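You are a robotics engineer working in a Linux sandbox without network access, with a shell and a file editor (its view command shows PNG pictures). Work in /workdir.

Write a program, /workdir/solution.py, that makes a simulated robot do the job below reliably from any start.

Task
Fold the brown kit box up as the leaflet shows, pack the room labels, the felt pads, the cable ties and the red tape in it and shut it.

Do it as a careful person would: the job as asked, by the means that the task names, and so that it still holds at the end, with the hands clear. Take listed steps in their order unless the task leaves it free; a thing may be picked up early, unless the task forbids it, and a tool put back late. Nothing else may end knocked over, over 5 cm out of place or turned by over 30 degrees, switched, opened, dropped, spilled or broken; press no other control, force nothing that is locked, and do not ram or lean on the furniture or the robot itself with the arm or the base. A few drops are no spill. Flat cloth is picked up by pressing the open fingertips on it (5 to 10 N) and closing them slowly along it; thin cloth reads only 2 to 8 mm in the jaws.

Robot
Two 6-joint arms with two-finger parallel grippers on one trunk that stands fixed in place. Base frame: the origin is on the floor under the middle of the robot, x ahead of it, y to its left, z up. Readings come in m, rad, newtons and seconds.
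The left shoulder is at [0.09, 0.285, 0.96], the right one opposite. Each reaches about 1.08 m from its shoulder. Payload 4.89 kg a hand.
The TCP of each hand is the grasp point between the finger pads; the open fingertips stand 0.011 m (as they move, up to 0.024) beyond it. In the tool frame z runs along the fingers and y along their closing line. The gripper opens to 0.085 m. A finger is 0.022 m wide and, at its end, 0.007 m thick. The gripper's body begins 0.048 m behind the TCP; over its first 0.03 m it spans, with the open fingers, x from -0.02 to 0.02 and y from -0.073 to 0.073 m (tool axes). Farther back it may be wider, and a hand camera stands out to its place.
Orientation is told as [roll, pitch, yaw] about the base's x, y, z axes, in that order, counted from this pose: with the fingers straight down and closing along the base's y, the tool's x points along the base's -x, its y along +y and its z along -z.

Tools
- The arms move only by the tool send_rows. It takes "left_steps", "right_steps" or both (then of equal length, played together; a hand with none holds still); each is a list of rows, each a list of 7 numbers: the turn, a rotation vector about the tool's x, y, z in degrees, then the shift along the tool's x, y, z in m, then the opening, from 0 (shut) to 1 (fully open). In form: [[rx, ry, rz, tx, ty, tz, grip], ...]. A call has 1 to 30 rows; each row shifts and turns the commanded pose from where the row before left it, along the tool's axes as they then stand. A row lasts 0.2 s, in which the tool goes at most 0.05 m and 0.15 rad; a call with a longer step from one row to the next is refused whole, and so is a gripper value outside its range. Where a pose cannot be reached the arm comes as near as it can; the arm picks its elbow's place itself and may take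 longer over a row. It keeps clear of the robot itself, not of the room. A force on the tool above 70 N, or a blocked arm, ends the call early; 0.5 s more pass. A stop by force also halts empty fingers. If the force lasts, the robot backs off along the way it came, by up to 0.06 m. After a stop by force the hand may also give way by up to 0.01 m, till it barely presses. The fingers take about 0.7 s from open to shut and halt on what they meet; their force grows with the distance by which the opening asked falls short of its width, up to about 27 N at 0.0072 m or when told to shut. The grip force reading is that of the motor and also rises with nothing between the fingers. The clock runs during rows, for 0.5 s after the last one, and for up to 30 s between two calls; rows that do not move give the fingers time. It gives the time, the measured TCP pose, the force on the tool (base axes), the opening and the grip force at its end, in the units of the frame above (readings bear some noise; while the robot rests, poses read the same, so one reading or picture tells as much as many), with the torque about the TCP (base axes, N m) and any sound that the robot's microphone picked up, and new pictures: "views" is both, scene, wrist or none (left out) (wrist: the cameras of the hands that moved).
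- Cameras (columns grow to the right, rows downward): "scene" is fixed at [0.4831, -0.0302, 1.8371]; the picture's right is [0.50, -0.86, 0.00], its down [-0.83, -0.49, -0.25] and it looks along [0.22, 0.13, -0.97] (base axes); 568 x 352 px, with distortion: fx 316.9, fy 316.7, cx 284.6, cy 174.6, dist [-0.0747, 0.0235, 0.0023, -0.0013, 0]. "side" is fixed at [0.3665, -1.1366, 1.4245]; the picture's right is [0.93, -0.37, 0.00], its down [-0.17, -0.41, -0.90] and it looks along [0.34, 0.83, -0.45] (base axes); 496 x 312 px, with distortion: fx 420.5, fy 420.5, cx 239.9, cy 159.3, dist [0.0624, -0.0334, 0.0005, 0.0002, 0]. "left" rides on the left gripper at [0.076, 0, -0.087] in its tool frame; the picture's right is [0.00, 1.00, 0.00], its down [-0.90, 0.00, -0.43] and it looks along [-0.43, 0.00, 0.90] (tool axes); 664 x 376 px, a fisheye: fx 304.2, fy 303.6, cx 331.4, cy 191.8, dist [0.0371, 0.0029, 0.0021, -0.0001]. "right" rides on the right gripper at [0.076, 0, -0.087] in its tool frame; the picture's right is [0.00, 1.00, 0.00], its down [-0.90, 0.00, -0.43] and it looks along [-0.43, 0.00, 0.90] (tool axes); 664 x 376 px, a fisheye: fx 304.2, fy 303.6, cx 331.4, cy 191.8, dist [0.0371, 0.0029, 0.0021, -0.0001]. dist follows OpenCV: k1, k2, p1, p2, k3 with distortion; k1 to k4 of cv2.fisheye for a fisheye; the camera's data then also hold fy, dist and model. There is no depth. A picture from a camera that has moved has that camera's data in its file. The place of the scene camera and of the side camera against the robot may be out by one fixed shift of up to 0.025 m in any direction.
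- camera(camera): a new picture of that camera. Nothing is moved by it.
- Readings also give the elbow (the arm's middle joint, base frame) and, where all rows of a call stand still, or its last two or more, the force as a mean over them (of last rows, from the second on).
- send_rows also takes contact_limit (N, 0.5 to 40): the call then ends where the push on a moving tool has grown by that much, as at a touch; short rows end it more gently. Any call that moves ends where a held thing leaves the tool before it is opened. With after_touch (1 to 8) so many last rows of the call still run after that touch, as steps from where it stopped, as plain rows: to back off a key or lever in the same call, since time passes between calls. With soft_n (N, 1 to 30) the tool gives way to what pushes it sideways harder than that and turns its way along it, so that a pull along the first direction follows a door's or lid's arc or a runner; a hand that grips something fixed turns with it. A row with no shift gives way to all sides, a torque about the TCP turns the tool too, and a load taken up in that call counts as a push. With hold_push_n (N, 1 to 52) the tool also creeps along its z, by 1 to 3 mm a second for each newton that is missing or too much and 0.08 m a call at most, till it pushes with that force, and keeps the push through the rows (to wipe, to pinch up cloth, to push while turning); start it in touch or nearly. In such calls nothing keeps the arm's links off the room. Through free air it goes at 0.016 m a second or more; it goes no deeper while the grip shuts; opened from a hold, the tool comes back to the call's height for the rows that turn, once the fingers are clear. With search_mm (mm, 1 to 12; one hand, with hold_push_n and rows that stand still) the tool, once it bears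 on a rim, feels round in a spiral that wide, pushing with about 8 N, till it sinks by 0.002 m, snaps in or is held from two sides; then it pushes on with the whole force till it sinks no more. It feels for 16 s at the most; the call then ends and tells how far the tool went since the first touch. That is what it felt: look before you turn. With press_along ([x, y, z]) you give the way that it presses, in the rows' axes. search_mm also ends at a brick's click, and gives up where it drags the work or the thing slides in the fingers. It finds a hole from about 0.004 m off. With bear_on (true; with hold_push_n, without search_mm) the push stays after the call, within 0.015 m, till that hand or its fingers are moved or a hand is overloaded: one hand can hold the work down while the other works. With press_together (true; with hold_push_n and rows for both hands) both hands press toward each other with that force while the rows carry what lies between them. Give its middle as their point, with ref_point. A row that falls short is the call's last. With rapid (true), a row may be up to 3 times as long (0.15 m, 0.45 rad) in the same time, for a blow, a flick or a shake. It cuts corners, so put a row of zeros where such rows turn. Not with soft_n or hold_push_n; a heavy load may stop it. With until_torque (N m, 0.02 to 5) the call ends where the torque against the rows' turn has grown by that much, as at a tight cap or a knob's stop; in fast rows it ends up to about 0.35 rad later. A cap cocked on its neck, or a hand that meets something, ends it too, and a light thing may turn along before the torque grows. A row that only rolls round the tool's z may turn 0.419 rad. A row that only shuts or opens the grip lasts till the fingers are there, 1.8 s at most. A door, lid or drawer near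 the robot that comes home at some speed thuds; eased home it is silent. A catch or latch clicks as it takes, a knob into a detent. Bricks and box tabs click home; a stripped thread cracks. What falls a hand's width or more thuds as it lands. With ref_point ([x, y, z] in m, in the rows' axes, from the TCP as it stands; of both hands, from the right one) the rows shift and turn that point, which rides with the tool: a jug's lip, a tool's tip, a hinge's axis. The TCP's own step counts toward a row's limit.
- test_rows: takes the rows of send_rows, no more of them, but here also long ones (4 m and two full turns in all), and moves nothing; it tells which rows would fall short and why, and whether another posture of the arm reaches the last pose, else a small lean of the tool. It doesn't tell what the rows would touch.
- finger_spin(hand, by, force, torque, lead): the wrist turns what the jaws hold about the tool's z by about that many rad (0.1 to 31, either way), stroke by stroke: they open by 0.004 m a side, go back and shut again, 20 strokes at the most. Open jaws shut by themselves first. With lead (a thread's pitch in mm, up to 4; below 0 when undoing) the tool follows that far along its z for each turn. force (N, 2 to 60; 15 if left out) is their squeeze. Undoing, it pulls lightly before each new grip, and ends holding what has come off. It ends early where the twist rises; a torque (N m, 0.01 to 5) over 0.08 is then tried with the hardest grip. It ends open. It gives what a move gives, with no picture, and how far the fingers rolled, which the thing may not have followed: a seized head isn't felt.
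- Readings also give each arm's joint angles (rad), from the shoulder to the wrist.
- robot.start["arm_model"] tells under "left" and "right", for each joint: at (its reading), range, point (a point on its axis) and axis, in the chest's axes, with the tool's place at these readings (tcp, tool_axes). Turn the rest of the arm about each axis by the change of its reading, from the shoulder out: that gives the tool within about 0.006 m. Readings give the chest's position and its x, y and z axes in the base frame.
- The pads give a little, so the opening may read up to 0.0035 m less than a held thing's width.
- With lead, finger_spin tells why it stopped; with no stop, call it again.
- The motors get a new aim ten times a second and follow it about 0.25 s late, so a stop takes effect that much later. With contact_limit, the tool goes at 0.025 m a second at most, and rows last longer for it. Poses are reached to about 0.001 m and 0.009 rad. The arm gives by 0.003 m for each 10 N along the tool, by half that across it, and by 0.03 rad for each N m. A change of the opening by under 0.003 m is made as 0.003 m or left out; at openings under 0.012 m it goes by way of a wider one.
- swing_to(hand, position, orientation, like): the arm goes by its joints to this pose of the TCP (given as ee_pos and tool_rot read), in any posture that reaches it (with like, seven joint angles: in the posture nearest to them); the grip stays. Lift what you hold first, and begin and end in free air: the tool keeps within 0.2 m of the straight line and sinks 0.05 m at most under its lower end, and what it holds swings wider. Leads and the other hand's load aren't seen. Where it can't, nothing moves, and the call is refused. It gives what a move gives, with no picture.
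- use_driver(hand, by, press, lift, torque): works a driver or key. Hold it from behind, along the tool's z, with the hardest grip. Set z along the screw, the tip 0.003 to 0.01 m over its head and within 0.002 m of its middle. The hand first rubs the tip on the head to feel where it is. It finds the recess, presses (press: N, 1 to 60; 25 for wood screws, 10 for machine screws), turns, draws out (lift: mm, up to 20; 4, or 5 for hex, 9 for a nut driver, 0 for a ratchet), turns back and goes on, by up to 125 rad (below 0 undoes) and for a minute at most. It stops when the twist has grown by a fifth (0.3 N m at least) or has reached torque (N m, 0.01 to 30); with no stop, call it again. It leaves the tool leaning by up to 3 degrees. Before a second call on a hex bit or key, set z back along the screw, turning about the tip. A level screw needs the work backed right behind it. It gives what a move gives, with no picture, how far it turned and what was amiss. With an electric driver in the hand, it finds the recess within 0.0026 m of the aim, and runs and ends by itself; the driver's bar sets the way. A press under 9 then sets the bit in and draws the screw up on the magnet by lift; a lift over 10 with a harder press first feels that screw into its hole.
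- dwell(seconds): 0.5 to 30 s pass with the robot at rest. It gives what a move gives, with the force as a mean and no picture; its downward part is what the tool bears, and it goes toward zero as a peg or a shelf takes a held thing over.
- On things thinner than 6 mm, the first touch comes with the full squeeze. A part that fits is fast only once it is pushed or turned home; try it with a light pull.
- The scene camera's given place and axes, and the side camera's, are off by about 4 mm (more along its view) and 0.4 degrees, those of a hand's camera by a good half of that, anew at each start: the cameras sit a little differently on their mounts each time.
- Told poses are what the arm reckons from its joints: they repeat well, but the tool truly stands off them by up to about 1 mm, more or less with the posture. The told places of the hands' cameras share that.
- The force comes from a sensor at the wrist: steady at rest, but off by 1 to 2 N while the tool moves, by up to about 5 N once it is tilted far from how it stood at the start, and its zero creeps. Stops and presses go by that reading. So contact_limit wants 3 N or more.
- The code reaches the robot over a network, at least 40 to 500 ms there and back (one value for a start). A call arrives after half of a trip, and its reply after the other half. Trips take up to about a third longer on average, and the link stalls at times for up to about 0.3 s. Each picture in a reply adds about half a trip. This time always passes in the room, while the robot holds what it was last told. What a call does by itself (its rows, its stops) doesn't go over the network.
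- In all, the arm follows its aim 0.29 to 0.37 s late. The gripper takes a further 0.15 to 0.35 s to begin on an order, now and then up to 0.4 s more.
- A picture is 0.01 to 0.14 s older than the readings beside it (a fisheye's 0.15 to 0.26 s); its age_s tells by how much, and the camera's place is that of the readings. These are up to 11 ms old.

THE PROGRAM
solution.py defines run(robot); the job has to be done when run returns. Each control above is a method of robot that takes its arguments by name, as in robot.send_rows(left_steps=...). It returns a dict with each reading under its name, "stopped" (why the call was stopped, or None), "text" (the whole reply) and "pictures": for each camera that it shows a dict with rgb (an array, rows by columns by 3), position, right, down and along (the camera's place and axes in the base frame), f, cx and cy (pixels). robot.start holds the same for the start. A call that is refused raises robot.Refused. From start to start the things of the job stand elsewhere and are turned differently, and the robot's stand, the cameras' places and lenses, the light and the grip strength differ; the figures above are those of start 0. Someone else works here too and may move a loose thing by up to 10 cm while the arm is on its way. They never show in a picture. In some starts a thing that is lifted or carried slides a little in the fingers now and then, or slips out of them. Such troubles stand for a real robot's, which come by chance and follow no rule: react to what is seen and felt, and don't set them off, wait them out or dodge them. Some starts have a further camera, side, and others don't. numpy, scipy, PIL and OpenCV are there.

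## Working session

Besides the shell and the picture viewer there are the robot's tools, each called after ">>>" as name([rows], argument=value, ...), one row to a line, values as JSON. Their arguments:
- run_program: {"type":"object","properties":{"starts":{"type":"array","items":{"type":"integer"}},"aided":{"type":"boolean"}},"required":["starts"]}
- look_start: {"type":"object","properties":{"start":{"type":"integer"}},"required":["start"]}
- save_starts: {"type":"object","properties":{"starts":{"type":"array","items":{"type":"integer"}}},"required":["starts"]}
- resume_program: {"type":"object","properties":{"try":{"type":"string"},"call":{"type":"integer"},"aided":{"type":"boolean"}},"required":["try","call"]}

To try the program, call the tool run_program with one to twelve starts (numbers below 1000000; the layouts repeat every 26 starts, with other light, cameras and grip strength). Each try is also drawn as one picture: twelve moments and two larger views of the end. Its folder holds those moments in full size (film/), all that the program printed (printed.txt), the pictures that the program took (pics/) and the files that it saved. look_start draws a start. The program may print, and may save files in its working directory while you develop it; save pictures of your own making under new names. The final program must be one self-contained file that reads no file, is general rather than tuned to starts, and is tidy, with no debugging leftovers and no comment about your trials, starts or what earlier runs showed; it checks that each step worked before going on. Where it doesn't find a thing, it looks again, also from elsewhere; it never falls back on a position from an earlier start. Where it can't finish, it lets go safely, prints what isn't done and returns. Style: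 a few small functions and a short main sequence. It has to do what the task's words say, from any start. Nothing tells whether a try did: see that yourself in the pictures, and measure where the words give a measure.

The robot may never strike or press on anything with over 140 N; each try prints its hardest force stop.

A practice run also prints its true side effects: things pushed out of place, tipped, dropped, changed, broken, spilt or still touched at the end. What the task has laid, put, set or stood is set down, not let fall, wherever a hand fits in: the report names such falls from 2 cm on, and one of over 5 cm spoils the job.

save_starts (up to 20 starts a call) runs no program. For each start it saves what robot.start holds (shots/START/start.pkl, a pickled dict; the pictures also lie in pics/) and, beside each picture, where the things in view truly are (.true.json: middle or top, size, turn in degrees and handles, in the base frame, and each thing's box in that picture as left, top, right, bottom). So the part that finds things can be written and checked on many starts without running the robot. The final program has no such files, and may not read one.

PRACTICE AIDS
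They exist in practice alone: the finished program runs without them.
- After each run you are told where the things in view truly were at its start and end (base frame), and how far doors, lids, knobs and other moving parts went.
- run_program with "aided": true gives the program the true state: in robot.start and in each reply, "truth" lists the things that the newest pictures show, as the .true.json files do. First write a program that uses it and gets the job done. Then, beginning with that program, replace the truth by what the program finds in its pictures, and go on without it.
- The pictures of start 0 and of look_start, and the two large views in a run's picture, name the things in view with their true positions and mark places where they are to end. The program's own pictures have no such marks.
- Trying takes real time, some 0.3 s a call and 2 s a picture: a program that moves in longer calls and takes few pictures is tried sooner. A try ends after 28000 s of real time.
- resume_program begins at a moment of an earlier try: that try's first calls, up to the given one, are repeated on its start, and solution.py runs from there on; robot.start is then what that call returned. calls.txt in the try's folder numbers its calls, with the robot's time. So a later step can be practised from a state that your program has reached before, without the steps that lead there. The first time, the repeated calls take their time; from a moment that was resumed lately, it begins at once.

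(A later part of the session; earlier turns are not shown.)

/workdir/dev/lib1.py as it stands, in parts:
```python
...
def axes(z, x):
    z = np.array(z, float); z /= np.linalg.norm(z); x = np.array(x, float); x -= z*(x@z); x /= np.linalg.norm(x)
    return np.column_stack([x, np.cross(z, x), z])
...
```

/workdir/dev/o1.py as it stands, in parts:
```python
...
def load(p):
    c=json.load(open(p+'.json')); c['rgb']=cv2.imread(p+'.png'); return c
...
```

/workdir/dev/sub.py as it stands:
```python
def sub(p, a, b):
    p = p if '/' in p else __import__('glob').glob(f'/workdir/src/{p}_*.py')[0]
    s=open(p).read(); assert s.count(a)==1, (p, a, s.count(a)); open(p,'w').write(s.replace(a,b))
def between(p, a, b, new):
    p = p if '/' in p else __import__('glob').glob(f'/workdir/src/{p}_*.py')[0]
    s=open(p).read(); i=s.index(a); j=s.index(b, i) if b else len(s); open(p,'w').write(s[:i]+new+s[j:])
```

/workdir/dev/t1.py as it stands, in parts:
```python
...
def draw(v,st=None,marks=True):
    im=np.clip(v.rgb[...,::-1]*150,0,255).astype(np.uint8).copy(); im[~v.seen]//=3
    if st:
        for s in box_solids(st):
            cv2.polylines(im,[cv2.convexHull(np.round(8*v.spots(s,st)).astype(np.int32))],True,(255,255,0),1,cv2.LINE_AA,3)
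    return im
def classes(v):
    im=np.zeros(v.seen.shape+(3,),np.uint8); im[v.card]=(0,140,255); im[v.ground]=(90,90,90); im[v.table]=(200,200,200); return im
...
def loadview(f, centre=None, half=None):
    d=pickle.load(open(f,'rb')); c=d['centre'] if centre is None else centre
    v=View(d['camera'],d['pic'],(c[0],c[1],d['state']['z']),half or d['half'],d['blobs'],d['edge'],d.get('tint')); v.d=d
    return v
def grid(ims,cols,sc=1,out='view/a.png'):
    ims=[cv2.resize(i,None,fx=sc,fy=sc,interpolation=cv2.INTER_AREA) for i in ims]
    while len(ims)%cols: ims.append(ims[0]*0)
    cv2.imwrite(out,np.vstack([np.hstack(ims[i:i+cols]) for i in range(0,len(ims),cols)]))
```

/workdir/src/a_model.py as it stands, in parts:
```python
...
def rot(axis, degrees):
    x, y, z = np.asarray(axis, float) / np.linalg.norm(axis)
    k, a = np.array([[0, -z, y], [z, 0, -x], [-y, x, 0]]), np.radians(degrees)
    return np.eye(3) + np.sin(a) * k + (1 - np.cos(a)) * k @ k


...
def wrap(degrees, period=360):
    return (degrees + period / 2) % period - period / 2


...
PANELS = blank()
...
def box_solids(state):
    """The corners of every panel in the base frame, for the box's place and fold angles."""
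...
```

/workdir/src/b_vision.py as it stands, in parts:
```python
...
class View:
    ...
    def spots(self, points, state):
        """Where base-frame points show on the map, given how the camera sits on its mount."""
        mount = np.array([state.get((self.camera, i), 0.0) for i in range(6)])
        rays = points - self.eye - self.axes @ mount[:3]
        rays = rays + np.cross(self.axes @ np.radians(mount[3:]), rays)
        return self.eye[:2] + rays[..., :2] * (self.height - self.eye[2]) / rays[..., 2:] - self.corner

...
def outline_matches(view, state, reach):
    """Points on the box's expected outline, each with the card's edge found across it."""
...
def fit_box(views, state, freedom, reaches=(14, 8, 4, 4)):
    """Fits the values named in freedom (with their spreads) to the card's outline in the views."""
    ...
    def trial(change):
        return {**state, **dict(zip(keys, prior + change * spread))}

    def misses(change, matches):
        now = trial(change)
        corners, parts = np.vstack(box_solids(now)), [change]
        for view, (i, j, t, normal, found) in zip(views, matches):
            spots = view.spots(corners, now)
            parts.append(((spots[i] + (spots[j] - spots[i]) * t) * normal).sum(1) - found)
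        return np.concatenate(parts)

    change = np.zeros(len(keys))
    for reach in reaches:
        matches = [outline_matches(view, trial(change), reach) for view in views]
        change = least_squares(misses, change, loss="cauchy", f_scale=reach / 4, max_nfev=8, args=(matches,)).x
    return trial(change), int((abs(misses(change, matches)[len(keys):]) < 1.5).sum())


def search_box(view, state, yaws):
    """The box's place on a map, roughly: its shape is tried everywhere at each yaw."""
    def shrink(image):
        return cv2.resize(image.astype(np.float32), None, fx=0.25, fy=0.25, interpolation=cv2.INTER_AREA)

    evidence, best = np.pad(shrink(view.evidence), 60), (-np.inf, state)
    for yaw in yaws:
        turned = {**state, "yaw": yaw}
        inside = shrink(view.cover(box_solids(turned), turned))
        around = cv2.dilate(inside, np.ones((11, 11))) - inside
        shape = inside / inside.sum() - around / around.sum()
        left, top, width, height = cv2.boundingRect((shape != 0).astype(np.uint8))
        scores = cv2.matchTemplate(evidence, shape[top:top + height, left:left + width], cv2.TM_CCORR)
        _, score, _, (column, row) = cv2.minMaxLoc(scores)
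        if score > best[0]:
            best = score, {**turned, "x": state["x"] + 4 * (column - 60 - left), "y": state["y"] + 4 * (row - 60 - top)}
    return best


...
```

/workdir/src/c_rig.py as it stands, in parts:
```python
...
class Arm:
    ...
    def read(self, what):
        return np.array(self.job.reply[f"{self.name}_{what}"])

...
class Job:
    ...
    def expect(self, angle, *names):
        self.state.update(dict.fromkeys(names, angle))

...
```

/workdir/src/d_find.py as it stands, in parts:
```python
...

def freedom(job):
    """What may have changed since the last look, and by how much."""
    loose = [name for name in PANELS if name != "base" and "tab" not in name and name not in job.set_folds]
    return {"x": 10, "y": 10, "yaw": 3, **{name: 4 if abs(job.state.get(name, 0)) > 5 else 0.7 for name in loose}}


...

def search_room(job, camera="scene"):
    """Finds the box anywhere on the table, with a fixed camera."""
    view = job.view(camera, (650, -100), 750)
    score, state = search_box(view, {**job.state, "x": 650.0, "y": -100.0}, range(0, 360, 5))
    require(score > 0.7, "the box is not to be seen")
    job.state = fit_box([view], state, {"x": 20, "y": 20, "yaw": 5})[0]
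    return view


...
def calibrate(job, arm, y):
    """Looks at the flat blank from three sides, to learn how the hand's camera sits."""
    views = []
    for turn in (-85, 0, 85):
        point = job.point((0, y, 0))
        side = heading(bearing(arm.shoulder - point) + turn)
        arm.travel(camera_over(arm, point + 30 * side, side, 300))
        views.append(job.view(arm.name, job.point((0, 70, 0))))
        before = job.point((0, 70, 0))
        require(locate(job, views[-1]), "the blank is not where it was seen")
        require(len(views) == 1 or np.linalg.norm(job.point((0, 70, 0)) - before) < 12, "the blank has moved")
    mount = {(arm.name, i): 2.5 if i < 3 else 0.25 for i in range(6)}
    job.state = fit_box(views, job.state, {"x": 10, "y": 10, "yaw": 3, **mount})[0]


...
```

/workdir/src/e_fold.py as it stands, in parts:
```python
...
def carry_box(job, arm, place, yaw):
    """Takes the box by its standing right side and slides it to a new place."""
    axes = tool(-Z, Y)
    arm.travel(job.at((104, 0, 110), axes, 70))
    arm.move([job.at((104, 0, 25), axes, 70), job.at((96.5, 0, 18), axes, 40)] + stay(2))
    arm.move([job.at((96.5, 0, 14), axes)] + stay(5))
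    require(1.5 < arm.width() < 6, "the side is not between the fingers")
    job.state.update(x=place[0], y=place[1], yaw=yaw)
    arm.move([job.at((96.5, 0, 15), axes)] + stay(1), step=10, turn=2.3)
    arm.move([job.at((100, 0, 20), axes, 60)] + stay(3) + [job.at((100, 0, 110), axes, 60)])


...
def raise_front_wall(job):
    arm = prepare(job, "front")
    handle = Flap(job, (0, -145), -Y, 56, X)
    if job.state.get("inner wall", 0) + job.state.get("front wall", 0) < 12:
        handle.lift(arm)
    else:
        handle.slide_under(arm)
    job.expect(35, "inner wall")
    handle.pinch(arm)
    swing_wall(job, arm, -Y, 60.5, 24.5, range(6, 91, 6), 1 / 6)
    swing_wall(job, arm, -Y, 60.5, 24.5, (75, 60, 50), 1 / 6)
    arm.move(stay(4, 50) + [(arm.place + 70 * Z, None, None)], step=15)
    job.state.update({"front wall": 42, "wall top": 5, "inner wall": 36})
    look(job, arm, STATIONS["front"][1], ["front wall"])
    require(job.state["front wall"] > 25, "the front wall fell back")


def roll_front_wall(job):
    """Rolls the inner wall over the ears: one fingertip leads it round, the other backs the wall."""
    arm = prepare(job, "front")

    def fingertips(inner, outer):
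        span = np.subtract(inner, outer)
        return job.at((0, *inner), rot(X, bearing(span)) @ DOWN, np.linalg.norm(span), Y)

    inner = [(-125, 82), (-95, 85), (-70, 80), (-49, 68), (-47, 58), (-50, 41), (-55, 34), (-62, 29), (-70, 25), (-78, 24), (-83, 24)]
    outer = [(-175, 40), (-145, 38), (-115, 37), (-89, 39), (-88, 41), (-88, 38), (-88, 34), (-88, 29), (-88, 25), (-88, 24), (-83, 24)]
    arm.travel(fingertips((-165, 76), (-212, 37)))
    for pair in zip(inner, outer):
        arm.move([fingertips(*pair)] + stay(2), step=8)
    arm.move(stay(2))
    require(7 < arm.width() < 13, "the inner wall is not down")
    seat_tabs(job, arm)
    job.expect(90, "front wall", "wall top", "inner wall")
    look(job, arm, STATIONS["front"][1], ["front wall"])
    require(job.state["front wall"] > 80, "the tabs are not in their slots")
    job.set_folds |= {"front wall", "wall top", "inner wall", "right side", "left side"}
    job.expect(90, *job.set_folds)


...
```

```bash
cd /workdir && dev/mv 045_start106 19 70 'RS|LID' | grep -v "bear_down\|leave" | cut -c1-120 | head -40; python3 -c "
import pickle;d=pickle.load(open('runs/045_start106/job019.pkl','rb'));print(d['edge'],d['table'])
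d=pickle.load(open('runs/045_start105/job019.pkl','rb'));print(d['edge'],d['table'])"
```

```text
c20 t58 r look:582 e [0 1 0] F [0.3 -1.3 0.6] w0.0 g32 K0 763,-087,742 165.0 0
c22 t63 l park:593 e [2 0 1] F [0. -0.5 0.3] w0.0 g33 K0 763,-087,742 165.0 0
c23 t67 r drag_blank:687 e [-1 0 0] F [0.6 -1. 1.3] w85.2 g0 K0 763,-087,742 165.0 0
c24 t69 r drag_blank:688 e [0 0 0] F [-0.7 -0.3 1.7] w85.2 g0 K0 763,-087,741 165.0 0
c25 t72 r drag_blank:690 e [0 0 2] F [3.6 -0.1 5. ] w85.6 g0 K0 738,-088,741 164.0 0
c26 t73 r drag_blank:691 e [0 0 0] F [0.3 -0.2 0. ] w85.2 g0 K0 737,-088,742 164.0 0
c27 t77 r look:582 e [0 0 0] F [1.1 -0.7 -0.8] w0.0 g32 K0 737,-088,742 164.0 0
c29 t83 l hold:656 e [0 0 0] F [0.7 -0.1 0.7] w0.0 g33 K0 737,-088,742 164.0 0
c30 t84 l hold:657 e [0 0 0] F [0.7 -0.6 1.4] w0.0 g32 K0 737,-088,742 164.0 0
c31 t86 l hold:659 e [0 0 0] F [1. -0.4 2. ] w0.0 g30 K0 737,-088,741 164.0 0
c35 t93 r look:582 e [0 0 -1] F [0. -0.5 0.5] w0.0 g32 H38 K0 738,-088,741 164.0 0
c37 t99 r lift:741 e [0 -1 0] F [0.3 0. 0.9] w85.2 g0 H39 K0 738,-088,741 164.0 0
c38 t101 r lift:743 e [-4 0 0] F [-13.3 0.4 3.5] w86.8 g5 H37 K0 738,-088,741 165.0 0
c43 t108 r lift:744 e [-1 0 1] F [-0.5 -0.8 0.3] w85.2 g0 H38 K0 741,-089,741 165.0 0
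c44 t109 r let_go:1133 e [0 0 0] F [-0.7 -0.5 0.4] w85.2 g0 H39 K0 741,-089,741 165.0 0
c45 t111 r let_go:1134 e [-1 1 0] F [-0.1 -1.4 0.5] w85.2 g0 H39 K0 741,-089,741 165.0 0
c46 t112 l let_go:1134 e [-2 0 -20] F [1.1 -0.9 0.8] w0.0 g33 K0 74,-085,741 165.0 0
c47 t117 r look:582 e [0 0 -1] F [-0.5 -0.3 -0.7] w0.0 g31 K0 74,-085,741 165.0 0
c49 t123 l park:593 e [1 -2 -13] F [0.1 -0.4 0.3] w0.0 g33 K0 74,-085,741 165.0 0
c50 t127 r drag_blank:687 e [-1 0 -1] F [-0.1 -0.5 0.5] w85.2 g0 K0 74,-085,741 165.0 0
c51 t129 r drag_blank:688 e [0 0 0] F [-0.1 0. 1.8] w85.2 g0 K0 74,-085,741 165.0 0
c52 t130 r drag_blank:690 e [1 0 2] F [3. -0.3 4.8] w85.6 g2 K0 732,-086,741 165.0 0
c53 t132 r drag_blank:691 e [0 0 0] F [0.5 -0.1 -0.1] w85.2 g0 K0 731,-086,741 165.0 0
c54 t136 r look:582 e [0 0 0] F [-0.3 -1.5 -0.8] w0.0 g30 K0 731,-086,741 165.0 0
c56 t142 l hold:656 e [0 0 0] F [0.5 -0.7 1.4] w0.0 g33 K0 731,-086,741 165.0 0
c57 t143 l hold:657 e [0 0 0] F [1.5 -0.8 1.9] w0.0 g32 K0 731,-086,741 165.0 0
c58 t145 l hold:659 e [0 0 0] F [1. -0.3 1.9] w0.0 g31 K0 731,-086,741 165.0 0
c62 t152 r look:582 e [-1 0 1] F [0.8 -0.9 0.4] w0.0 g30 H38 K0 731,-086,741 165.0 0
c64 t158 r lift:741 e [1 2 0] F [0.1 -0.1 0.9] w85.2 g0 H38 K0 731,-086,741 165.0 0
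c65 t160 r lift:743 e [-4 1 0] F [-10.6 3.2 4.1] w86.4 g4 H37 K0 732,-086,741 166.0 0
c70 t167 r lift:744 e [-1 1 1] F [-0.7 -1.1 0.1] w85.2 g0 H40 K0 734,-086,741 166.0 0
(np.float64(-0.05073157299914932), np.float64(597.3196568427178)) 739.5152700630476
(np.float64(0.3564731144237214), np.float64(598.2172276423013)) 740.1152700630478
```

```bash
cd /workdir && dev/mv 045_start112 95 136 'RS|RFE|FW|IW|WT' | grep -v "leave\|look\|hold" | cut -c1-130 | head -40; grep '!!' runs/045_start112/log.txt | head -4;  dev/mv 045_start108 165 178 'BW|LID|FLAP' | cut -c1-130;  grep '!!' runs/045_start108/log.txt | head -4
```

```text
c95 t288 l fold_ear:827 e [0 1 -1] F [-0.6 1.3 0.6] w26.0 g0 H35 K0 71,-054,741 -169.0 0 RS=90 RFE=120
c97 t299 l fold_ear:830 e [0 0 0] F [0.5 -0.1 -0.1] w60.0 g0 H35 K0 71,-052,741 -169.0 0 RS=70 RFE=73
c100 t308 l park:593 e [-1 -1 0] F [1. -0.2 0.2] w0.0 g25 H36 K0 71,-051,741 -169.0 0 RS=70 RFE=73
c102 t312 r carry_box:675 e [0 0 0] F [-0.6 -0.2 -1. ] w70.4 g0 K0 707,-05,741 -169.0 0 RS=70 RFE=73
c103 t314 r carry_box:676 e [0 -1 0] F [-1.1 1. -1.7] w40.4 g0 K0 708,-05,741 -169.0 0 RS=74 RFE=73
c104 t316 r carry_box:677 e [1 0 0] F [-1.6 0.4 -0.6] w2.8 g26 K0 712,-048,741 -169.0 0 RS=90 RFE=73
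c105 t318 r carry_box:680 e [0 0 0] F [-0.1 -0.1 -0.7] w2.8 g26 K0 719,-038,742 -180.0 0 RS=89 RFE=73
c106 t320 r carry_box:681 e [0 0 -1] F [-0.3 0. -1. ] w60.0 g0 K0 719,-037,742 -180.0 0 RS=87 RFE=73
c112 t333 r bear_down:449 e [0 0 16] F [-9.9 0.2 35. ] w0.0 g21 K0 719,-037,741 -180.0 0 RS=87 RFE=73
c113 t335 r bear_down:449 e [2 0 18] F [-5.8 0. 37.7] w0.0 g20 K0 719,-037,741 -180.0 0 RS=87 RFE=73
c114 t336 r bear_down:449 e [4 0 19] F [-1.7 1.1 36.8] w0.0 g21 K0 719,-037,741 -180.0 0 RS=87 RFE=73
c117 t346 l fold_ear:823 e [1 0 -1] F [0.8 -0.1 0.9] w0.0 g25 H37 K0 719,-037,741 -180.0 0 RS=87 RFE=73
c118 t348 l fold_ear:824 e [0 0 1] F [2. -0.2 0.8] w0.0 g25 H37 K0 719,-037,741 -180.0 0 RS=87 RFE=73
c119 t352 l fold_ear:825 e [-1 0 3] F [-6.2 1.6 8.4] w0.0 g21 H36 K0 719,-037,741 -180.0 0 RS=87 RFE=73
c120 t355 l fold_ear:827 e [0 0 0] F [0.7 0.7 -0.1] w26.0 g0 H38 K0 719,-038,741 180.0 0 RS=87 RFE=73
c122 t367 l fold_ear:830 e [0 0 0] F [0.2 -0.2 -0.5] w59.6 g0 H38 K0 719,-038,741 180.0 0 RS=87 RFE=73
c125 t375 l lift:741 e [1 1 0] F [0.8 -0.8 0.8] w85.2 g0 H38 K0 719,-038,741 180.0 0 RS=87 RFE=73
c126 t377 l lift:743 e [1 6 3] F [-0.8 17.1 6.5] w85.6 g0 H38 K0 719,-038,741 180.0 0 RS=87 RFE=73
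c127 t379 l lift:744 e [0 4 0] F [1.5 13.3 0.7] w85.6 g0 H38 K0 719,-038,741 180.0 0 RS=87 RFE=73 IW=5 WT=5
c128 t382 l lift:746 e [0 3 4] F [-1.1 9.7 9. ] w85.6 g1 H38 K0 719,-038,741 180.0 0 RS=87 RFE=73 IW=49 WT=12
c129 t383 l pinch:767 e [0 1 3] F [-1. 3.1 6.3] w85.6 g1 H38 K0 719,-038,741 180.0 0 RS=87 RFE=73 IW=76 WT=10
c130 t385 l pinch:768 e [0 0 0] F [0.3 -0.4 -0.3] w85.2 g0 H39 K0 719,-038,741 180.0 0 RS=87 RFE=73 IW=37
c131 t390 l pinch:771 e [0 0 0] F [0.2 -1.9 -0.3] w3.2 g26 H38 K0 719,-038,741 180.0 0 RS=87 RFE=73 IW=70 FW=9 WT=9
c132 t394 l swing_wall:845 e [-1 1 0] F [-1.2 4.2 -6.4] w3.2 g26 H42 K0 72,-038,746 180.0 3 RS=78 RFE=89 IW=16 FW=88 WT=-2
c133 t396 l swing_wall:845 e [0 -2 0] F [-1.3 -5.2 -7.4] w2.8 g26 H41 K0 72,-038,745 180.0 2 RS=78 RFE=79 IW=41 FW=53
c134 t398 l raise_front_wall:860 e [0 0 0] F [0.7 0.6 0.2] w50.0 g0 H5 K0 719,-039,741 180.0 0 RS=78 RFE=74 IW=37 FW=42
c135 t401 l let_go:1133 e [-1 0 0] F [0.9 0.5 0. ] w60.0 g0 H4 K0 719,-039,741 180.0 0 RS=78 RFE=74 IW=37 FW=42
c136 t402 l let_go:1134 e [0 0 0] F [0.8 0.5 -0.2] w60.0 g0 H4 K0 719,-039,741 180.0 0 RS=78 RFE=74 IW=37 FW=42
   !! c134 stopped in row 1 (right hand): the force on the tool passed 
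   !! c155 stopped in row 1 (right hand): the force on the tool passed 
   !! c176 stopped in row 1 (right hand): the force on the tool passed 
   !! c197 stopped in row 1 (right hand): the force on the tool passed 
c165 t509 r lift:746 e [1 -4 4] F [-3. -12.4 8.7] w85.6 g1 H38 K2 713,-037,741 180.0 0 FLAP=53
c166 t512 r pinch:767 e [1 0 1] F [0. -4. 1.7] w85.1 g1 H39 K2 713,-037,741 180.0 0 FLAP=81
c167 t514 r pinch:768 e [0 0 0] F [-0.3 -0.6 0. ] w85.1 g0 H38 K2 713,-037,741 180.0 0 FLAP=40
c168 t518 r pinch:771 e [0 5 1] F [-0.7 9.4 -0.3] w2.9 g38 H38 K2 713,-037,741 180.0 0 FLAP=87
c169 t522 r swing_wall:845 e [0 1 -5] F [1. -1.6 -22.4] w2.9 g38 H41 K2 713,-038,742 180.0 0 BW=86
c170 t527 r swing_wall:845 e [1 2 8] F [-2.9 5.4 0.4] w2.9 g37 H37 K2 714,-04,741 180.0 0 BW=3 FLAP=86
c171 t529 l leave:480 e [0 0 0] F [0. -0.8 -0.2] w0.0 g31 K2 716,-043,744 179.0 2 BW=3 FLAP=88
c172 t531 l hold:656 e [0 0 0] F [-0.2 -0.4 -0.1] w0.0 g31 K2 715,-042,744 180.0 2 BW=4 FLAP=88
c173 t534 l hold:657 e [0 0 -1] F [-0.3 -0.6 0.2] w0.0 g31 K2 715,-043,744 180.0 2 BW=4 FLAP=88
c174 t536 l hold:659 e [0 0 0] F [-0.4 -1.1 1.7] w0.0 g32 K2 715,-043,747 180.0 4 LID=4 BW=4 FLAP=86
c175 t537 l bear_down:449 e [0 0 16] F [-7.1 2.7 29. ] w0.0 g33 K2 715,-043,748 180.0 4 LID=4 BW=4 FLAP=86
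c176 t539 l bear_down:449 e [2 -1 20] F [-3.5 0.6 34.6] w0.0 g32 K2 715,-043,748 180.0 4 LID=4 BW=4 FLAP=86
c177 t541 l bear_down:449 e [3 -1 21] F [-3.6 -2. 37.7] w0.0 g33 K2 715,-043,748 180.0 4 LID=4 BW=4 FLAP=86
c178 t543 r raise_back_wall:923 e [0 0 0] F [0.1 -1.5 0.5] w55.7 g0 H5 K2 715,-043,747 180.0 4 BW=4 FLAP=55
   !! c140 stopped in row 1 (left hand): the held thing left the tool; 
   !! c178 stopped in row 1 (left hand): the force on the tool passed i
   !! c220 stopped in row 3 (right hand): the held thing left the tool;
   !! c240 stopped in row 3 (right hand): the held thing left the tool;
```

```bash
cd /workdir && for s in 105 108 109 110 111 112; do echo $s; dev/mv 045_start$s 0 400 'RS|LS|RFE|LFE|RBE|LBE' | grep "fold_ear:82[57]" | head -8 | awk '{printf "%s%s", $0, (NR%2? " ||":"\n")}' | sed -E 's/ fold_ear:82.//g; s/ t[0-9]+//g; s/ g[0-9]+//g; s/ K0//g; s/,74.//g; s/e \[[^]]*\] //g' | python3 -c "
import sys,re
for l,k in zip(sys.stdin,['RBE','LBE','RFE','LFE']):
    print(' ',re.sub(r' (?!%s|%sS)[RL]\w+=-?\d+'%(k,k[0]),'',l.rstrip()))"; done
```

```text
105
  c67 r F [1.8 -1.4 1.8] w0.0 H36 714,-035 179.0 0 RBE=92 RS=85 ||c68 r F [-5. -0.3 1.2] w26.4 H36 714,-035 179.0 0 RBE=148 RS=92
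  c75 r F [-3. -1.2 4. ] w0.0 H36 714,-035 179.0 0 LBE=91 LS=83 ||c76 r F [0.6 0.3 -0.5] w26.4 H36 714,-035 179.0 0 LBE=147 LS=89
  c94 l F [1.3 1.3 2.7] w0.0 H37 713,-034 179.0 0 RS=86 RFE=94 ||c95 l F [-24.4 17.7 8.2] w29.2 H32 714,-05 -172.0 0 RS=92 RFE=103
  c121 l F [0.7 2.1 3.8] w0.0 H38 716,-034 -180.0 0 LS=82 LFE=-10 ||c122 l F [-1.4 1. 0.8] w26.4 H37 71,-047 -168.0 0 LS=82 LFE=-10
108
  c67 r F [3.7 -1.7 5. ] w0.0 H38 714,-036 179.0 0 RBE=90 RS=84 ||c68 r F [-0.6 -0.9 -1. ] w26.4 H38 714,-036 179.0 0 RBE=147 RS=88
  c75 r F [-2.8 -2.2 4.3] w0.0 H37 714,-036 179.0 0 LBE=90 LS=85 ||c76 r F [3.3 -0.6 -0.7] w26.4 H38 714,-036 179.0 0 LBE=146 LS=91
  c93 l F [3.3 2. 6.1] w0.0 H37 713,-036 180.0 0 RFE=92 RS=84 ||c94 l F [-1.1 0. -0.5] w25.9 H37 713,-036 180.0 0 RFE=147 RS=90
  c101 l F [-4.6 1.8 5.8] w0.0 H36 713,-036 180.0 0 LS=84 LFE=93 ||c102 l F [3.4 0.4 -1.9] w26.4 H37 714,-036 180.0 0 LS=92 LFE=147
109
  c67 r F [2. -1. 4.5] w0.0 H38 713,-038 180.0 0 RBE=89 RS=84 ||c68 r F [-1.2 0.4 -0.5] w26.9 H38 713,-038 180.0 0 RBE=145 RS=89
  c75 r F [-4.2 0. 5.4] w0.0 H38 713,-038 180.0 0 LBE=90 LS=83 ||c76 r F [1.8 0.5 0.6] w26.0 H38 713,-038 180.0 0 LBE=146 LS=90
  c94 l F [2.9 0.9 3.4] w0.0 H40 712,-037 180.0 0 RS=84 RFE=90 ||c95 l F [-2.3 -1.2 -1.4] w27.3 H39 712,-037 180.0 0 RS=89 RFE=145
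  c102 l F [-2.3 1.5 5.6] w0.0 H38 712,-037 180.0 0 LS=84 LFE=92 ||c103 l F [2.3 -0.2 0.5] w26.0 H39 713,-037 180.0 0 LS=90 LFE=146
110
  c67 r F [1.9 -1.7 4.2] w0.0 H38 717,-04 179.0 0 RBE=91 RS=86 ||c68 r F [-3.5 0. -1.6] w26.5 H38 717,-04 179.0 0 RBE=147 RS=90
  c75 r F [-3. -1.1 4.7] w0.0 H37 717,-04 179.0 0 LBE=91 LS=84 ||c76 r F [1.8 -0.1 -0.1] w25.9 H37 717,-04 179.0 0 LBE=147 LS=90
  c94 l F [3.4 1. 4.1] w0.0 H39 716,-04 179.0 0 RS=85 RFE=94 ||c95 l F [-0.2 1.7 0.5] w25.9 H38 708,-049 -169.0 0 RS=86 RFE=129
  c118 l F [-3.8 1.9 6.3] w0.0 H38 718,-036 180.0 0 LS=83 LFE=93 ||c119 l F [0.2 2.1 0.4] w25.9 H38 728,-044 170.0 0 LS=81 LFE=135
111
  c67 r F [2.8 -2.1 5. ] w0.0 H37 713,-032 180.0 0 RS=84 RBE=90 ||c68 r F [-1. -0.7 0.5] w26.5 H37 713,-032 180.0 0 RS=89 RBE=146
  c75 r F [-3.8 -2.5 7.1] w0.0 H36 714,-032 180.0 0 LBE=90 LS=84 ||c76 r F [1.3 -0.9 -0.6] w26.0 H36 714,-032 180.0 0 LBE=147 LS=89
  c94 l F [1.6 1. 2.7] w0.0 H37 713,-031 -180.0 0 RS=85 RFE=92 ||c95 l F [-2.8 1. -1.2] w26.9 H37 712,-031 -180.0 0 RS=90 RFE=146
  c102 l F [-3.5 1.4 4.5] w0.0 H38 713,-031 -180.0 0 LS=83 LFE=92 ||c103 l F [1.3 -0.6 -0.4] w26.0 H37 713,-032 180.0 0 LS=90 LFE=147
112
  c67 r F [0.4 -1. 1.9] w0.0 H37 718,-042 179.0 0 RBE=89 RS=86 ||c68 r F [-3.5 -0.7 -1.7] w26.4 H37 718,-042 179.0 0 RBE=146 RS=91
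  c75 r F [-3.9 -0.1 5.7] w0.0 H36 719,-042 179.0 0 LBE=90 LS=83 ||c76 r F [-1. -0.2 -1.3] w26.0 H37 719,-042 180.0 0 LBE=146 LS=88
  c94 l F [1.4 0.8 3.8] w0.0 H37 718,-041 180.0 0 RS=86 RFE=93 ||c95 l F [-0.6 1.3 0.6] w26.0 H35 71,-054 -169.0 0 RS=90 RFE=120
  c119 l F [-6.2 1.6 8.4] w0.0 H36 719,-037 -180.0 0 LS=82 LFE=92 ||c120 l F [0.7 0.7 -0.1] w26.0 H38 719,-038 180.0 0 LS=88 LFE=149
```

```bash
cd /workdir && cat >> dev/t1.py <<'E'
def tstate(v):
    T=v.d['truth']; t=T['brown kit box']; s=dict(v.d['state']); s.update(x=t['centre'][0]*1000,y=t['centre'][1]*1000,yaw=t['yaw'])
    s.update({k:T[k]['now'] for k in PANELS if k in T and 'now' in T[k]}); return s
def crop(im,v,st,x=230,y0=-170,y1=400):
    R=rot(Z,st['yaw']); P=np.array([[x,y0,0],[x,y1,0],[-x,y0,0]])@R.T+[st['x'],st['y'],0]
    M=cv2.getAffineTransform((P[:,:2]-v.corner).astype(np.float32),np.float32([[0,0],[y1-y0,0],[0,2*x]])[[0,1,2]]*[1,-1]+np.float32([0,2*x])) if 0 else cv2.getAffineTransform((P[:,:2]-v.corner).astype(np.float32),np.float32([[0,2*x],[y1-y0,2*x],[0,0]]))
    return cv2.warpAffine(im,M,(y1-y0,2*x))
E
cat > /tmp/w.py <<'E'
exec(open('dev/t1.py').read())
ims=[]
for f in sys.argv[1:]:
    v=loadview('runs/'+f+'.pkl'); s=tstate(v)
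    ims+= [crop(draw(v,s),v,s), crop(classes(v),v,s)]
grid(ims,2,1.0 if len(ims)<5 else 0.8)
E
cp /tmp/w.py dev/show.py; python3 dev/show.py 045_start111/v022 045_start109/v025
```

```text
(no output)
```

View /workdir/view/a.png

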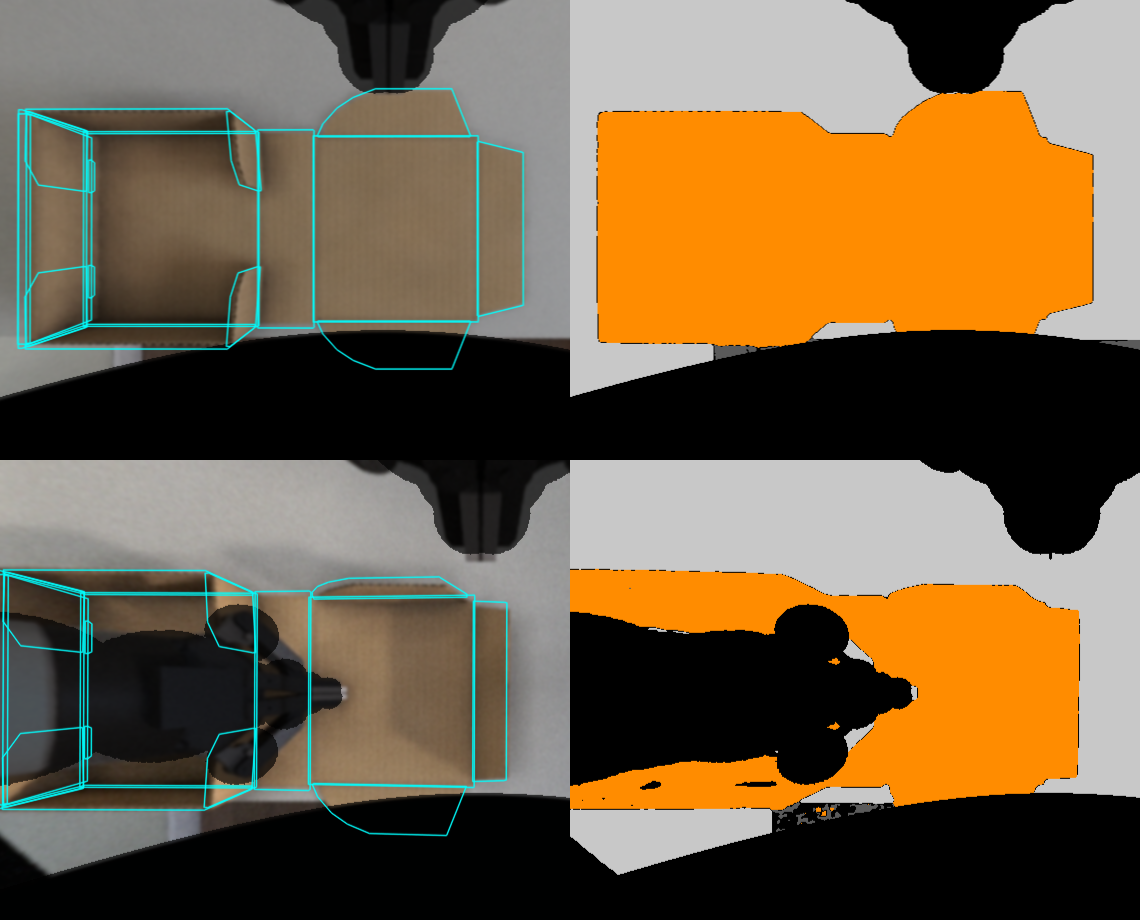

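```bash
cd /workdir && cat > /tmp/w.py <<'E'
exec(open('dev/t1.py').read())
for f in ['045_start111/v022','045_start108/v022','045_start109/v022','045_start110/v028']:
    v=loadview('runs/'+f+'.pkl'); s=tstate(v); T=v.d['truth']; p=v.d['pic']
    print(f, T['brown kit box']['centre'], T['brown kit box'].get('tilt'), T['wall top']['centre'], s['front wall'], np.round([s[('right',i)] for i in range(6)],2).tolist(), v.eye, round(p['f'],1), p.get('fy'), p['cx'], p['cy'], p['dist'], p.get('age_s'), p['rgb'].shape)
E
python3 /tmp/w.py
```

```text
045_start111/v022 [0.712, -0.032, 0.741] 0 [0.712, 0.051, 0.797] 89.5 [1.02, -2.3, -0.07, 0.1, -0.18, -0.08] [ 714.1 -247.4 1054.7] 304.2 303.6 331.4 191.8 [ 0.  0.  0. -0.] 0.261 (376, 664, 3)
045_start108/v022 [0.713, -0.037, 0.741] 0 [0.714, 0.046, 0.797] 89.5 [-1.68, 1.35, 0.82, -0.05, -0.12, 0.01] [ 715.3 -252.2 1054.4] 304.2 303.6 331.4 191.8 [ 0.  0.  0. -0.] 0.255 (376, 664, 3)
045_start109/v022 [0.712, -0.039, 0.741] 0 [0.712, 0.045, 0.797] 89.5 [-0.41, 0.57, 0.27, 0.03, -0.11, 0.18] [ 710.8 -251.5 1053.6] 304.2 303.6 331.4 191.8 [ 0.  0.  0. -0.] 0.183 (376, 664, 3)
045_start110/v028 [0.721, -0.042, 0.741] 0 [0.721, 0.041, 0.797] 89.5 [1.3, 0.77, 0.31, -0.05, 0.11, 0.05] [ 723.2 -258.9 1054.2] 304.2 303.6 331.4 191.8 [ 0.  0.  0. -0.] 0.164 (376, 664, 3)
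```

```bash
cd /workdir && cat > /tmp/w.py <<'E'
exec(open('dev/t1.py').read())
def analyse(run, cam):
    vs=[loadview(f) for f in sorted(glob.glob(f'runs/{run}/v*.pkl')) if (d:=pickle.load(open(f,'rb')))['camera']==cam and d['half']==420 and d['truth']['brown kit box'].get('tilt',0)==0][:9]
    ss=[tstate(v) for v in vs]; last=pickle.load(open(f'runs/{run}/job019.pkl','rb'))['state']
    for s in ss: s.update({k:last[k] for k in last if isinstance(k,tuple)})
    M=[outline_matches(v,s,14) for v,s in zip(vs,ss)]
    def res(p,use):
        out=[p[:3]/4,p[3:6]/.4,p[6:8]*100/3, p[8:]/1]
        for v,s,(i,j,t,n,fo) in zip(vs,ss,M):
            s={**s,**{(cam,k):p[k] for k in range(6)}}
            P=np.vstack(box_solids(s))+[p[8],p[9],0]
            if use:
                r=(P-v.eye)@v.axes; th=np.arctan2(np.hypot(r[:,0],r[:,1]),r[:,2]); th2=th*(1+p[6]+p[7]*th**2); r[:,:2]*=(np.tan(th2)/np.tan(th))[:,None]; P=r@v.axes.T+v.eye
            sp=v.spots(P,s); out.append(((sp[i]+(sp[j]-sp[i])*t)*n).sum(1)-fo)
        return np.concatenate(out)
    print(run,cam,len(vs),'cal',np.round([last[(cam,k)] for k in range(6)],2).tolist())
    for use in (0,1):
        r=least_squares(res,np.zeros(10),args=(use,),loss='cauchy',x_scale=[1,1,1,.1,.1,.1,.01,.01,1,1])
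        print('   ',use,np.round(r.x,3).tolist(),'med %.2f p90 %.2f'%tuple(np.percentile(abs(r.fun[10:]),[50,90])))
for run in ['045_start111','045_start108','045_start110']: analyse(run,'right')
analyse('045_start112','left')
E
python3 /tmp/w.py
```

```text
045_start111 right 9 cal [1.02, -2.3, -0.07, 0.1, -0.18, -0.08]
    0 [0.013, -1.872, -4.709, 0.215, -0.291, -0.377, 0.0, 0.0, 1.065, -0.99] med 0.39 p90 1.36
    1 [-0.767, -2.121, -13.919, 0.282, -0.395, -0.405, 0.026, -0.01, 1.103, -1.162] med 0.34 p90 1.10
045_start108 right 9 cal [-1.68, 1.35, 0.82, -0.05, -0.12, 0.01]
    0 [-2.278, 0.645, -1.321, 0.174, -0.184, -0.213, -0.0, -0.0, 0.176, -1.506] med 0.49 p90 1.75
    1 [-2.75, 0.696, -7.551, 0.207, -0.246, -0.227, 0.019, -0.007, 0.219, -1.554] med 0.44 p90 1.59
045_start110 right 9 cal [1.3, 0.77, 0.31, -0.05, 0.11, 0.05]
    0 [0.837, -1.566, 2.746, 0.155, 0.006, -0.017, 0.0, -0.0, 0.145, -0.167] med 0.51 p90 1.64
    1 [0.752, -3.193, -7.441, 0.468, 0.004, -0.032, 0.031, -0.016, 0.171, -0.348] med 0.47 p90 1.34
045_start112 left 9 cal [1.05, -1.54, -0.52, -0.13, -0.12, 0.44]
    0 [0.517, -0.378, -0.344, -0.37, -0.181, 0.228, 0.0, 0.0, 1.758, -0.569] med 0.51 p90 1.42
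    1 [-0.203, -1.363, -2.505, -0.175, -0.294, 0.222, 0.008, -0.006, 1.76, -0.607] med 0.50 p90 1.43
```

```bash
cd /workdir && cat > /tmp/w.py <<'E'
exec(open('dev/t1.py').read())
def analyse(run, cam):
    last=pickle.load(open(f'runs/{run}/job019.pkl','rb'))['state']; print(run, cam)
    for f in sorted(glob.glob(f'runs/{run}/v*.pkl')):
        d=pickle.load(open(f,'rb'))
        if d['camera']!=cam or d['half']!=420 or d['truth']['brown kit box'].get('tilt',0)>0: continue
        v=loadview(f); s=tstate(v); s.update({k:last[k] for k in last if isinstance(k,tuple)})
        r,n=fit_box([v],s,{'x':10,'y':10,'yaw':3,'z':20})
        print(' ',f[-7:-4],np.array([r[k]-s[k] for k in ('x','y','z')]),n,end=';')
    print()
for run in ['045_start111','045_start108','045_start110']: analyse(run,'right')
E
python3 /tmp/w.py
```

```text
045_start111 right
  002 [ 0.6 -1.2 -5. ] 147;  003 [ 0.8 -1.7 -4.8] 228;  004 [ 0.5 -0.8 -5.3] 145;  008 [ 0.6 -1.7 -4.6] 212;  009 [ 0.7 -1.8 -4.4] 169;  010 [ 1.4 -2.3 -5.7] 220;  011 [ 0.5 -1.7 -5.2] 230;  012 [ 0.9 -1.5 -5.3] 201;  013 [ 0.7 -2.3 -6.4] 195;  014 [ 0.2 -1.9 -6.3] 212;  015 [ 0.4 -1.5 -5.8] 205;  022 [ 0.5 -2.3 -4.7] 220;  023 [ 0.3 -2.3 -4.8] 174;  024 [ 0.8 -0.9 -5.6] 233;  025 [ 0.7 -1.1 -5.8] 201;  029 [ 0.7 -0.6 -5.4] 181;  031 [ 0.2 -1.7 -5.7] 186;  036 [ 0.4 -0.7 -7.5] 156;
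045_start108 right
  002 [-0.2 -1.4 -2.2] 136;  003 [-0.3 -1.5 -1.7] 222;  004 [-0.2 -1.4 -2.7] 139;  008 [-0.4 -2.  -2.1] 212;  009 [ 0.2 -2.1 -2.1] 177;  010 [-0.2 -2.1 -3.3] 229;  011 [-0.3 -2.9 -1.8] 222;  012 [-0.7 -2.7 -2.5] 192;  013 [-0.8 -3.  -3.1] 210;  014 [-0.5 -3.3 -3.4] 206;  015 [-0.2 -2.8 -2.9] 202;  022 [-0.4 -2.8 -1.9] 244;  023 [-0.  -2.5 -2.1] 202;  024 [-0.8 -2.7 -2.1] 126;  025 [-0.2 -2.8 -2. ] 206;  028 [-0.2 -2.3 -3.4] 184;  030 [-0.1 -2.  -2.6] 179;  032 [-0.  -2.2 -2.8] 176;
045_start110 right
  002 [-0.  -0.   2.6] 173;  003 [0.4 0.1 2.5] 183;  004 [0.2 0.4 2.3] 169;  008 [-0.  -0.8  3.1] 207;  009 [-0.  -0.4  3.2] 181;  010 [-0.1 -1.3  2.6] 206;  011 [ 0.8 -1.2  2.7] 228;  012 [ 0.5 -1.   2.5] 202;  013 [ 0.3 -1.   2.2] 207;  014 [ 0.2 -1.2  2.1] 217;  015 [ 0.5 -0.7  2.3] 205;  028 [ 0.8 -0.9  2.9] 230;  029 [ 0.1 -0.7  2.8] 191;  034 [ 1.1 -0.7  0.3] 169;
```

```bash
cd /workdir && python3 - <<'E'
exec(open('dev/sub.py').read())
between('b','    def misses(change, matches):','def search_box','''    def misses(change, matches):
        now = trial(change)
        corners, parts = np.vstack(box_solids(now)), []
        for view, (i, j, t, normal, found) in zip(views, matches):
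            spots = view.spots(corners, now)
            parts.append(((spots[i] + (spots[j] - spots[i]) * t) * normal).sum(1) - found)
        return np.concatenate(parts)

    def costs(change, matches, slack):
        return np.concatenate([change, slack * np.arctan(misses(change, matches) / slack)])

    change = np.zeros(len(keys))
    for reach in reaches:
        matches = [outline_matches(view, trial(change), reach) for view in views]
        change = least_squares(costs, change, max_nfev=8, args=(matches, reach / 2)).x
    return trial(change), int((abs(misses(change, matches)) < 1.5).sum())


''')
sub('d','''    mount = {(arm.name, i): 2.5 if i < 3 else 0.25 for i in range(6)}
    job.state = fit_box(views, job.state, {"x": 10, "y": 10, "yaw": 3, **mount})[0]
''','''    mount = {(arm.name, i): 3 if i < 3 else 0.25 for i in range(6)}
    job.expect(0, *PANELS)
    job.state = fit_box(views, job.state, {"x": 10, "y": 10, "yaw": 3, **mount})[0]
''')
E
cat > dev/replay.py <<'E'
exec(open('dev/t1.py').read())
src=open('src/d_find.py').read(); exec(src[src.index('def freedom'):src.index('def search_room')])
class J: pass
for run in sys.argv[1:]:
    fs=sorted(glob.glob(f'runs/{run}/v*.pkl')); mounts={}; errs={'right':[], 'left':[]}
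    for cam,ids in (('right',fs[1:4]),('left',fs[4:7])):
        vs=[loadview(f) for f in ids]; s={k:x for k,x in tstate(vs[0]).items() if not isinstance(k,tuple)}; s['x']+=2
        r,n=fit_box(vs,s,{"x":10,"y":10,"yaw":3,**{(cam,i):3 if i<3 else .25 for i in range(6)}}); mounts.update({k:x for k,x in r.items() if isinstance(k,tuple)})
    for f in fs[7:]:
        d=pickle.load(open(f,'rb'))
        if d['half']!=420: continue
        v=loadview(f); t=tstate(v); j=J(); j.state={**t,**mounts}; j.state['x']+=3; j.state['y']-=3
        j.set_folds={k for k in PANELS if 'ear' in k and t.get(k,0)>60}
        if t.get('wall top',0)>80: j.set_folds|={"front wall","wall top","inner wall","right side","left side"}
        s,n=fit_box([v],j.state,freedom(j)); errs[v.camera].append([s['x']-t['x'],s['y']-t['y'],wrap(s['yaw']-t['yaw'])])
    for cam,e in errs.items():
        if e: print(run,cam,np.array([mounts[cam,i] for i in range(3)]),'mean',np.mean(e,0),'min',np.min(e,0),'max',np.max(e,0))
E
python3 dev/replay.py 045_start111 045_start108 045_start110 045_start112 045_start109 045_start105
```

```text
045_start111 right [ 0.1 -1.5 -4.8] mean [ 0.6 -1.1  0. ] min [ 0.2 -2.2 -0.3] max [1.2 0.6 0.5]
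045_start111 left [-1.7  2.3  0. ] mean [0.4 0.1 0.1] min [-0.5 -0.7 -0.1] max [1.3 0.6 0.2]
045_start108 right [-1.5  1.7 -1.2] mean [-0.  -2.1 -0.1] min [-0.9 -2.7 -0.6] max [ 1.2 -1.6  0.3]
045_start108 left [ 1.9  0.1 -2.8] mean [-0.3 -0.3 -0.2] min [-0.6 -1.  -0.4] max [-0.   0.3 -0. ]
045_start110 right [ 1.1 -0.4  2.6] mean [ 0.4 -0.1 -0.1] min [-0.1 -0.7 -0.3] max [1.4 0.4 0.4]
045_start110 left [-0.7  0.   1.5] mean [ 0.2 -1.1  0.1] min [-1.  -2.1 -0.1] max [ 1.  -0.3  0.6]
045_start112 right [ 0.1 -1.2  0.3] mean [ 0.9 -0.7 -0. ] min [ 0.5 -1.2 -0.4] max [ 1.4 -0.2  0.6]
045_start112 left [ 0.4 -1.  -0. ] mean [ 2.5 -0.5  0.1] min [ 2.1 -1.1 -0.1] max [2.9 0.3 0.5]
045_start109 right [-0.3  1.1 -2.7] mean [-0.1 -0.7 -0.1] min [-0.9 -1.7 -0.4] max [ 0.9 -0.   0.3]
045_start109 left [0.5 0.7 2.2] mean [-0.6  0.4 -0.5] min [-1.2 -0.6 -0.7] max [-0.1  0.8 -0.3]
045_start105 right [-2.1  1.7  1.4] mean [ 0.9 -0.4  0. ] min [ 0.2 -1.1 -0.6] max [1.6 0.5 0.3]
045_start105 left [-0.5  0.4 -6.9] mean [0.7 0.1 0.3] min [ 0.3 -0.1 -0.1] max [1.1 0.5 0.5]
```

```bash
cd /workdir && dev/mv 045_start110 148 168 'FW|WT|IW|RS|LS|RFE|LFE' | cut -c1-140 | sed -E 's/ roll_front_wall//; s/ K0//'| tail -16; grep -A14 "pack felt" runs/045_start111/log.txt | cut -c1-120; dev/mv 045_start111 320 326 'xx'
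```

```text
c153 t428 l:876 e [0 0 -1] F [1.5 -1.5 -0.1] w61.2 g0 H39 719,-038,741 180.0 0 RS=82 RFE=80 LS=70 FW=43 LFE=87 WT=2 IW=39
c154 t430 l:878 e [0 0 0] F [1.7 0.6 0.4] w65.2 g0 H39 719,-038,741 180.0 0 RS=81 RFE=81 LS=70 FW=54 LFE=87 WT=3 IW=42
c155 t432 l:878 e [1 0 0] F [2. 0.1 0. ] w69.1 g0 H39 719,-038,741 180.0 0 RS=80 RFE=85 LS=70 FW=71 LFE=87 WT=4 IW=48
c156 t434 l:878 e [0 0 1] F [1.7 0.6 0.2] w62.5 g0 H39 719,-038,741 180.0 0 RS=80 RFE=89 LS=70 FW=86 LFE=89 WT=6 IW=53
c157 t436 l:878 e [1 1 3] F [-0.3 1.9 5.2] w50.0 g2 H38 719,-038,741 180.0 0 RS=79 RFE=132 LS=73 FW=96 LFE=110 WT=9 IW=62
c158 t437 l:878 e [1 -1 9] F [-3.9 0. 17.2] w46.4 g6 H38 719,-038,741 180.0 0 RS=78 RFE=133 LS=74 FW=96 LFE=113 WT=10 IW=
c159 t440 l:878 e [2 1 6] F [1. 3.3 11.3] w43.2 g6 H38 719,-038,741 180.0 0 RS=78 RFE=116 LS=75 FW=94 LFE=110 WT=9 IW=70
c160 t442 l:878 e [2 1 6] F [1.9 3.1 11.7] w39.2 g5 H38 719,-038,741 180.0 0 RS=78 RFE=123 LS=74 FW=95 LFE=114 WT=9 IW=70
c161 t443 l:878 e [2 -1 10] F [-0.1 1.2 18.8] w38.9 g19 H38 719,-038,741 180.0 0 RS=78 RFE=108 LS=74 FW=94 LFE=111 WT=6 I
c162 t444 l:878 e [2 -2 13] F [-2.1 -3. 25.3] w38.0 g16 H38 719,-038,741 180.0 0 RS=78 RFE=91 LS=74 FW=90 LFE=107 WT=6 IW
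c163 t446 l:878 e [2 -4 14] F [-2.6 -6.3 26.3] w37.6 g14 H38 719,-038,741 180.0 0 RS=78 RFE=89 LS=75 FW=88 LFE=103 WT=6 I
c164 t452 l:878 e [2 -1 11] F [-1.6 -0.7 20.8] w38.3 g16 H38 719,-038,741 180.0 0 RS=78 RFE=88 LS=77 FW=85 LFE=101 WT=6 I
c165 t453 l:879 e [2 -1 11] F [-1.1 -0.4 20.5] w38.3 g15 H38 719,-038,741 180.0 0 RS=78 RFE=88 LS=78 FW=85 LFE=101 WT=6 I
c166 t456 l let_go:1133 e [1 0 2] F [0.7 0.7 4.5] w53.3 g0 H39 719,-038,741 180.0 0 RS=78 RFE=95 LS=78 FW=91 LFE=95 WT=7 IW=74
c167 t458 l let_go:1134 e [-1 0 -11] F [0.2 -0.6 0.4] w48.8 g0 H39 719,-038,741 180.0 0 RS=78 RFE=80 LS=78 FW=53 LFE=87 WT=2 IW=51
c168 t459 r let_go:1134 e [-2 1 -19] F [-0.2 0.3 0. ] w0.0 g30 717,-041,741 180.0 0 RS=78 RFE=80 LS=78 FW=52 LFE=87 WT=2 IW=51
c289 t841 pack felt pads
  v38 felt pads (55, 45, 20) fit 0.96 box [-111.6 -319.3] [0.2 0. ] -0.11173942639885581 0
  v39 felt pads (55, 45, 20) fit 0.84 box [-37.9  28.2] [-1.8 -0.6] 0.2635412365330012 0
c299 t870 pack red tape
  v40 red tape (54, 54, 19) fit 0.96 box [ -54.4 -386.3] [ 0.  -0.7] 43.79248418794009 0
  v41 red tape (54, 54, 19) fit 0.93 box [-35.2 -32.8] [ 0.7 -0.7] 44.750450144047136 0
c309 t894 pack room labels
  v42 room labels (70, 45, 18) fit 0.96 box [-181.8 -370.3] [ 0.9 -0.8] -0.10571734967209068 0
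  v43 room labels (70, 45, 18) fit 0.95 box [38.3 29. ] [0.1 0.3] -0.04018454892940326 0
c319 t918 pack cable ties
  v44 cable ties (80, 30, 18) fit 0.97 box [  14.1 -365.7] [ 0.2 -0.4] -0.6369924995432257 0
  TROUBLE c324 Trouble('the cable ties is not between the fingers')
c326 t934 pack cable ties
  v46 cable ties (80, 30, 18) fit 0.95 box [ -70.4 -372.3] [-0.6 -0.2] -0.48227248103069087 0
  v47 cable ties (80, 30, 18) fit 0.88 box [ 39.  -27.7] [-1.3  0. ] 0.04751065209198657 0
c320 t922 l hover:1079 e [2 -1 2] F [0. -0.1 0. ] w54.0 g0 K2 708,-024,741 -178.0 0
c322 t925 l carry_good:1104 e [0 0 0] F [0.1 -0.2 0.8] w53.6 g0 K2 708,-024,741 -178.0 0
c323 t927 l carry_good:1105 e [0 0 0] F [-0.6 0.1 -0.1] w53.6 g0 K2 708,-024,741 -178.0 0
c324 t930 l carry_good:1106 e [0 0 0] F [-0.4 0.2 -0.2] w0.0 g23 K2 708,-024,741 -178.0 0
c325 t933 l let_go:1133 e [0 0 0] F [-0.6 0.2 0. ] w30.0 g0 K2 708,-024,741 -178.0 0
c326 t934 l let_go:1134 e [0 0 0] F [0.1 -0.1 -0.2] w30.0 g0 K2 708,-024,741 -178.0 0
```

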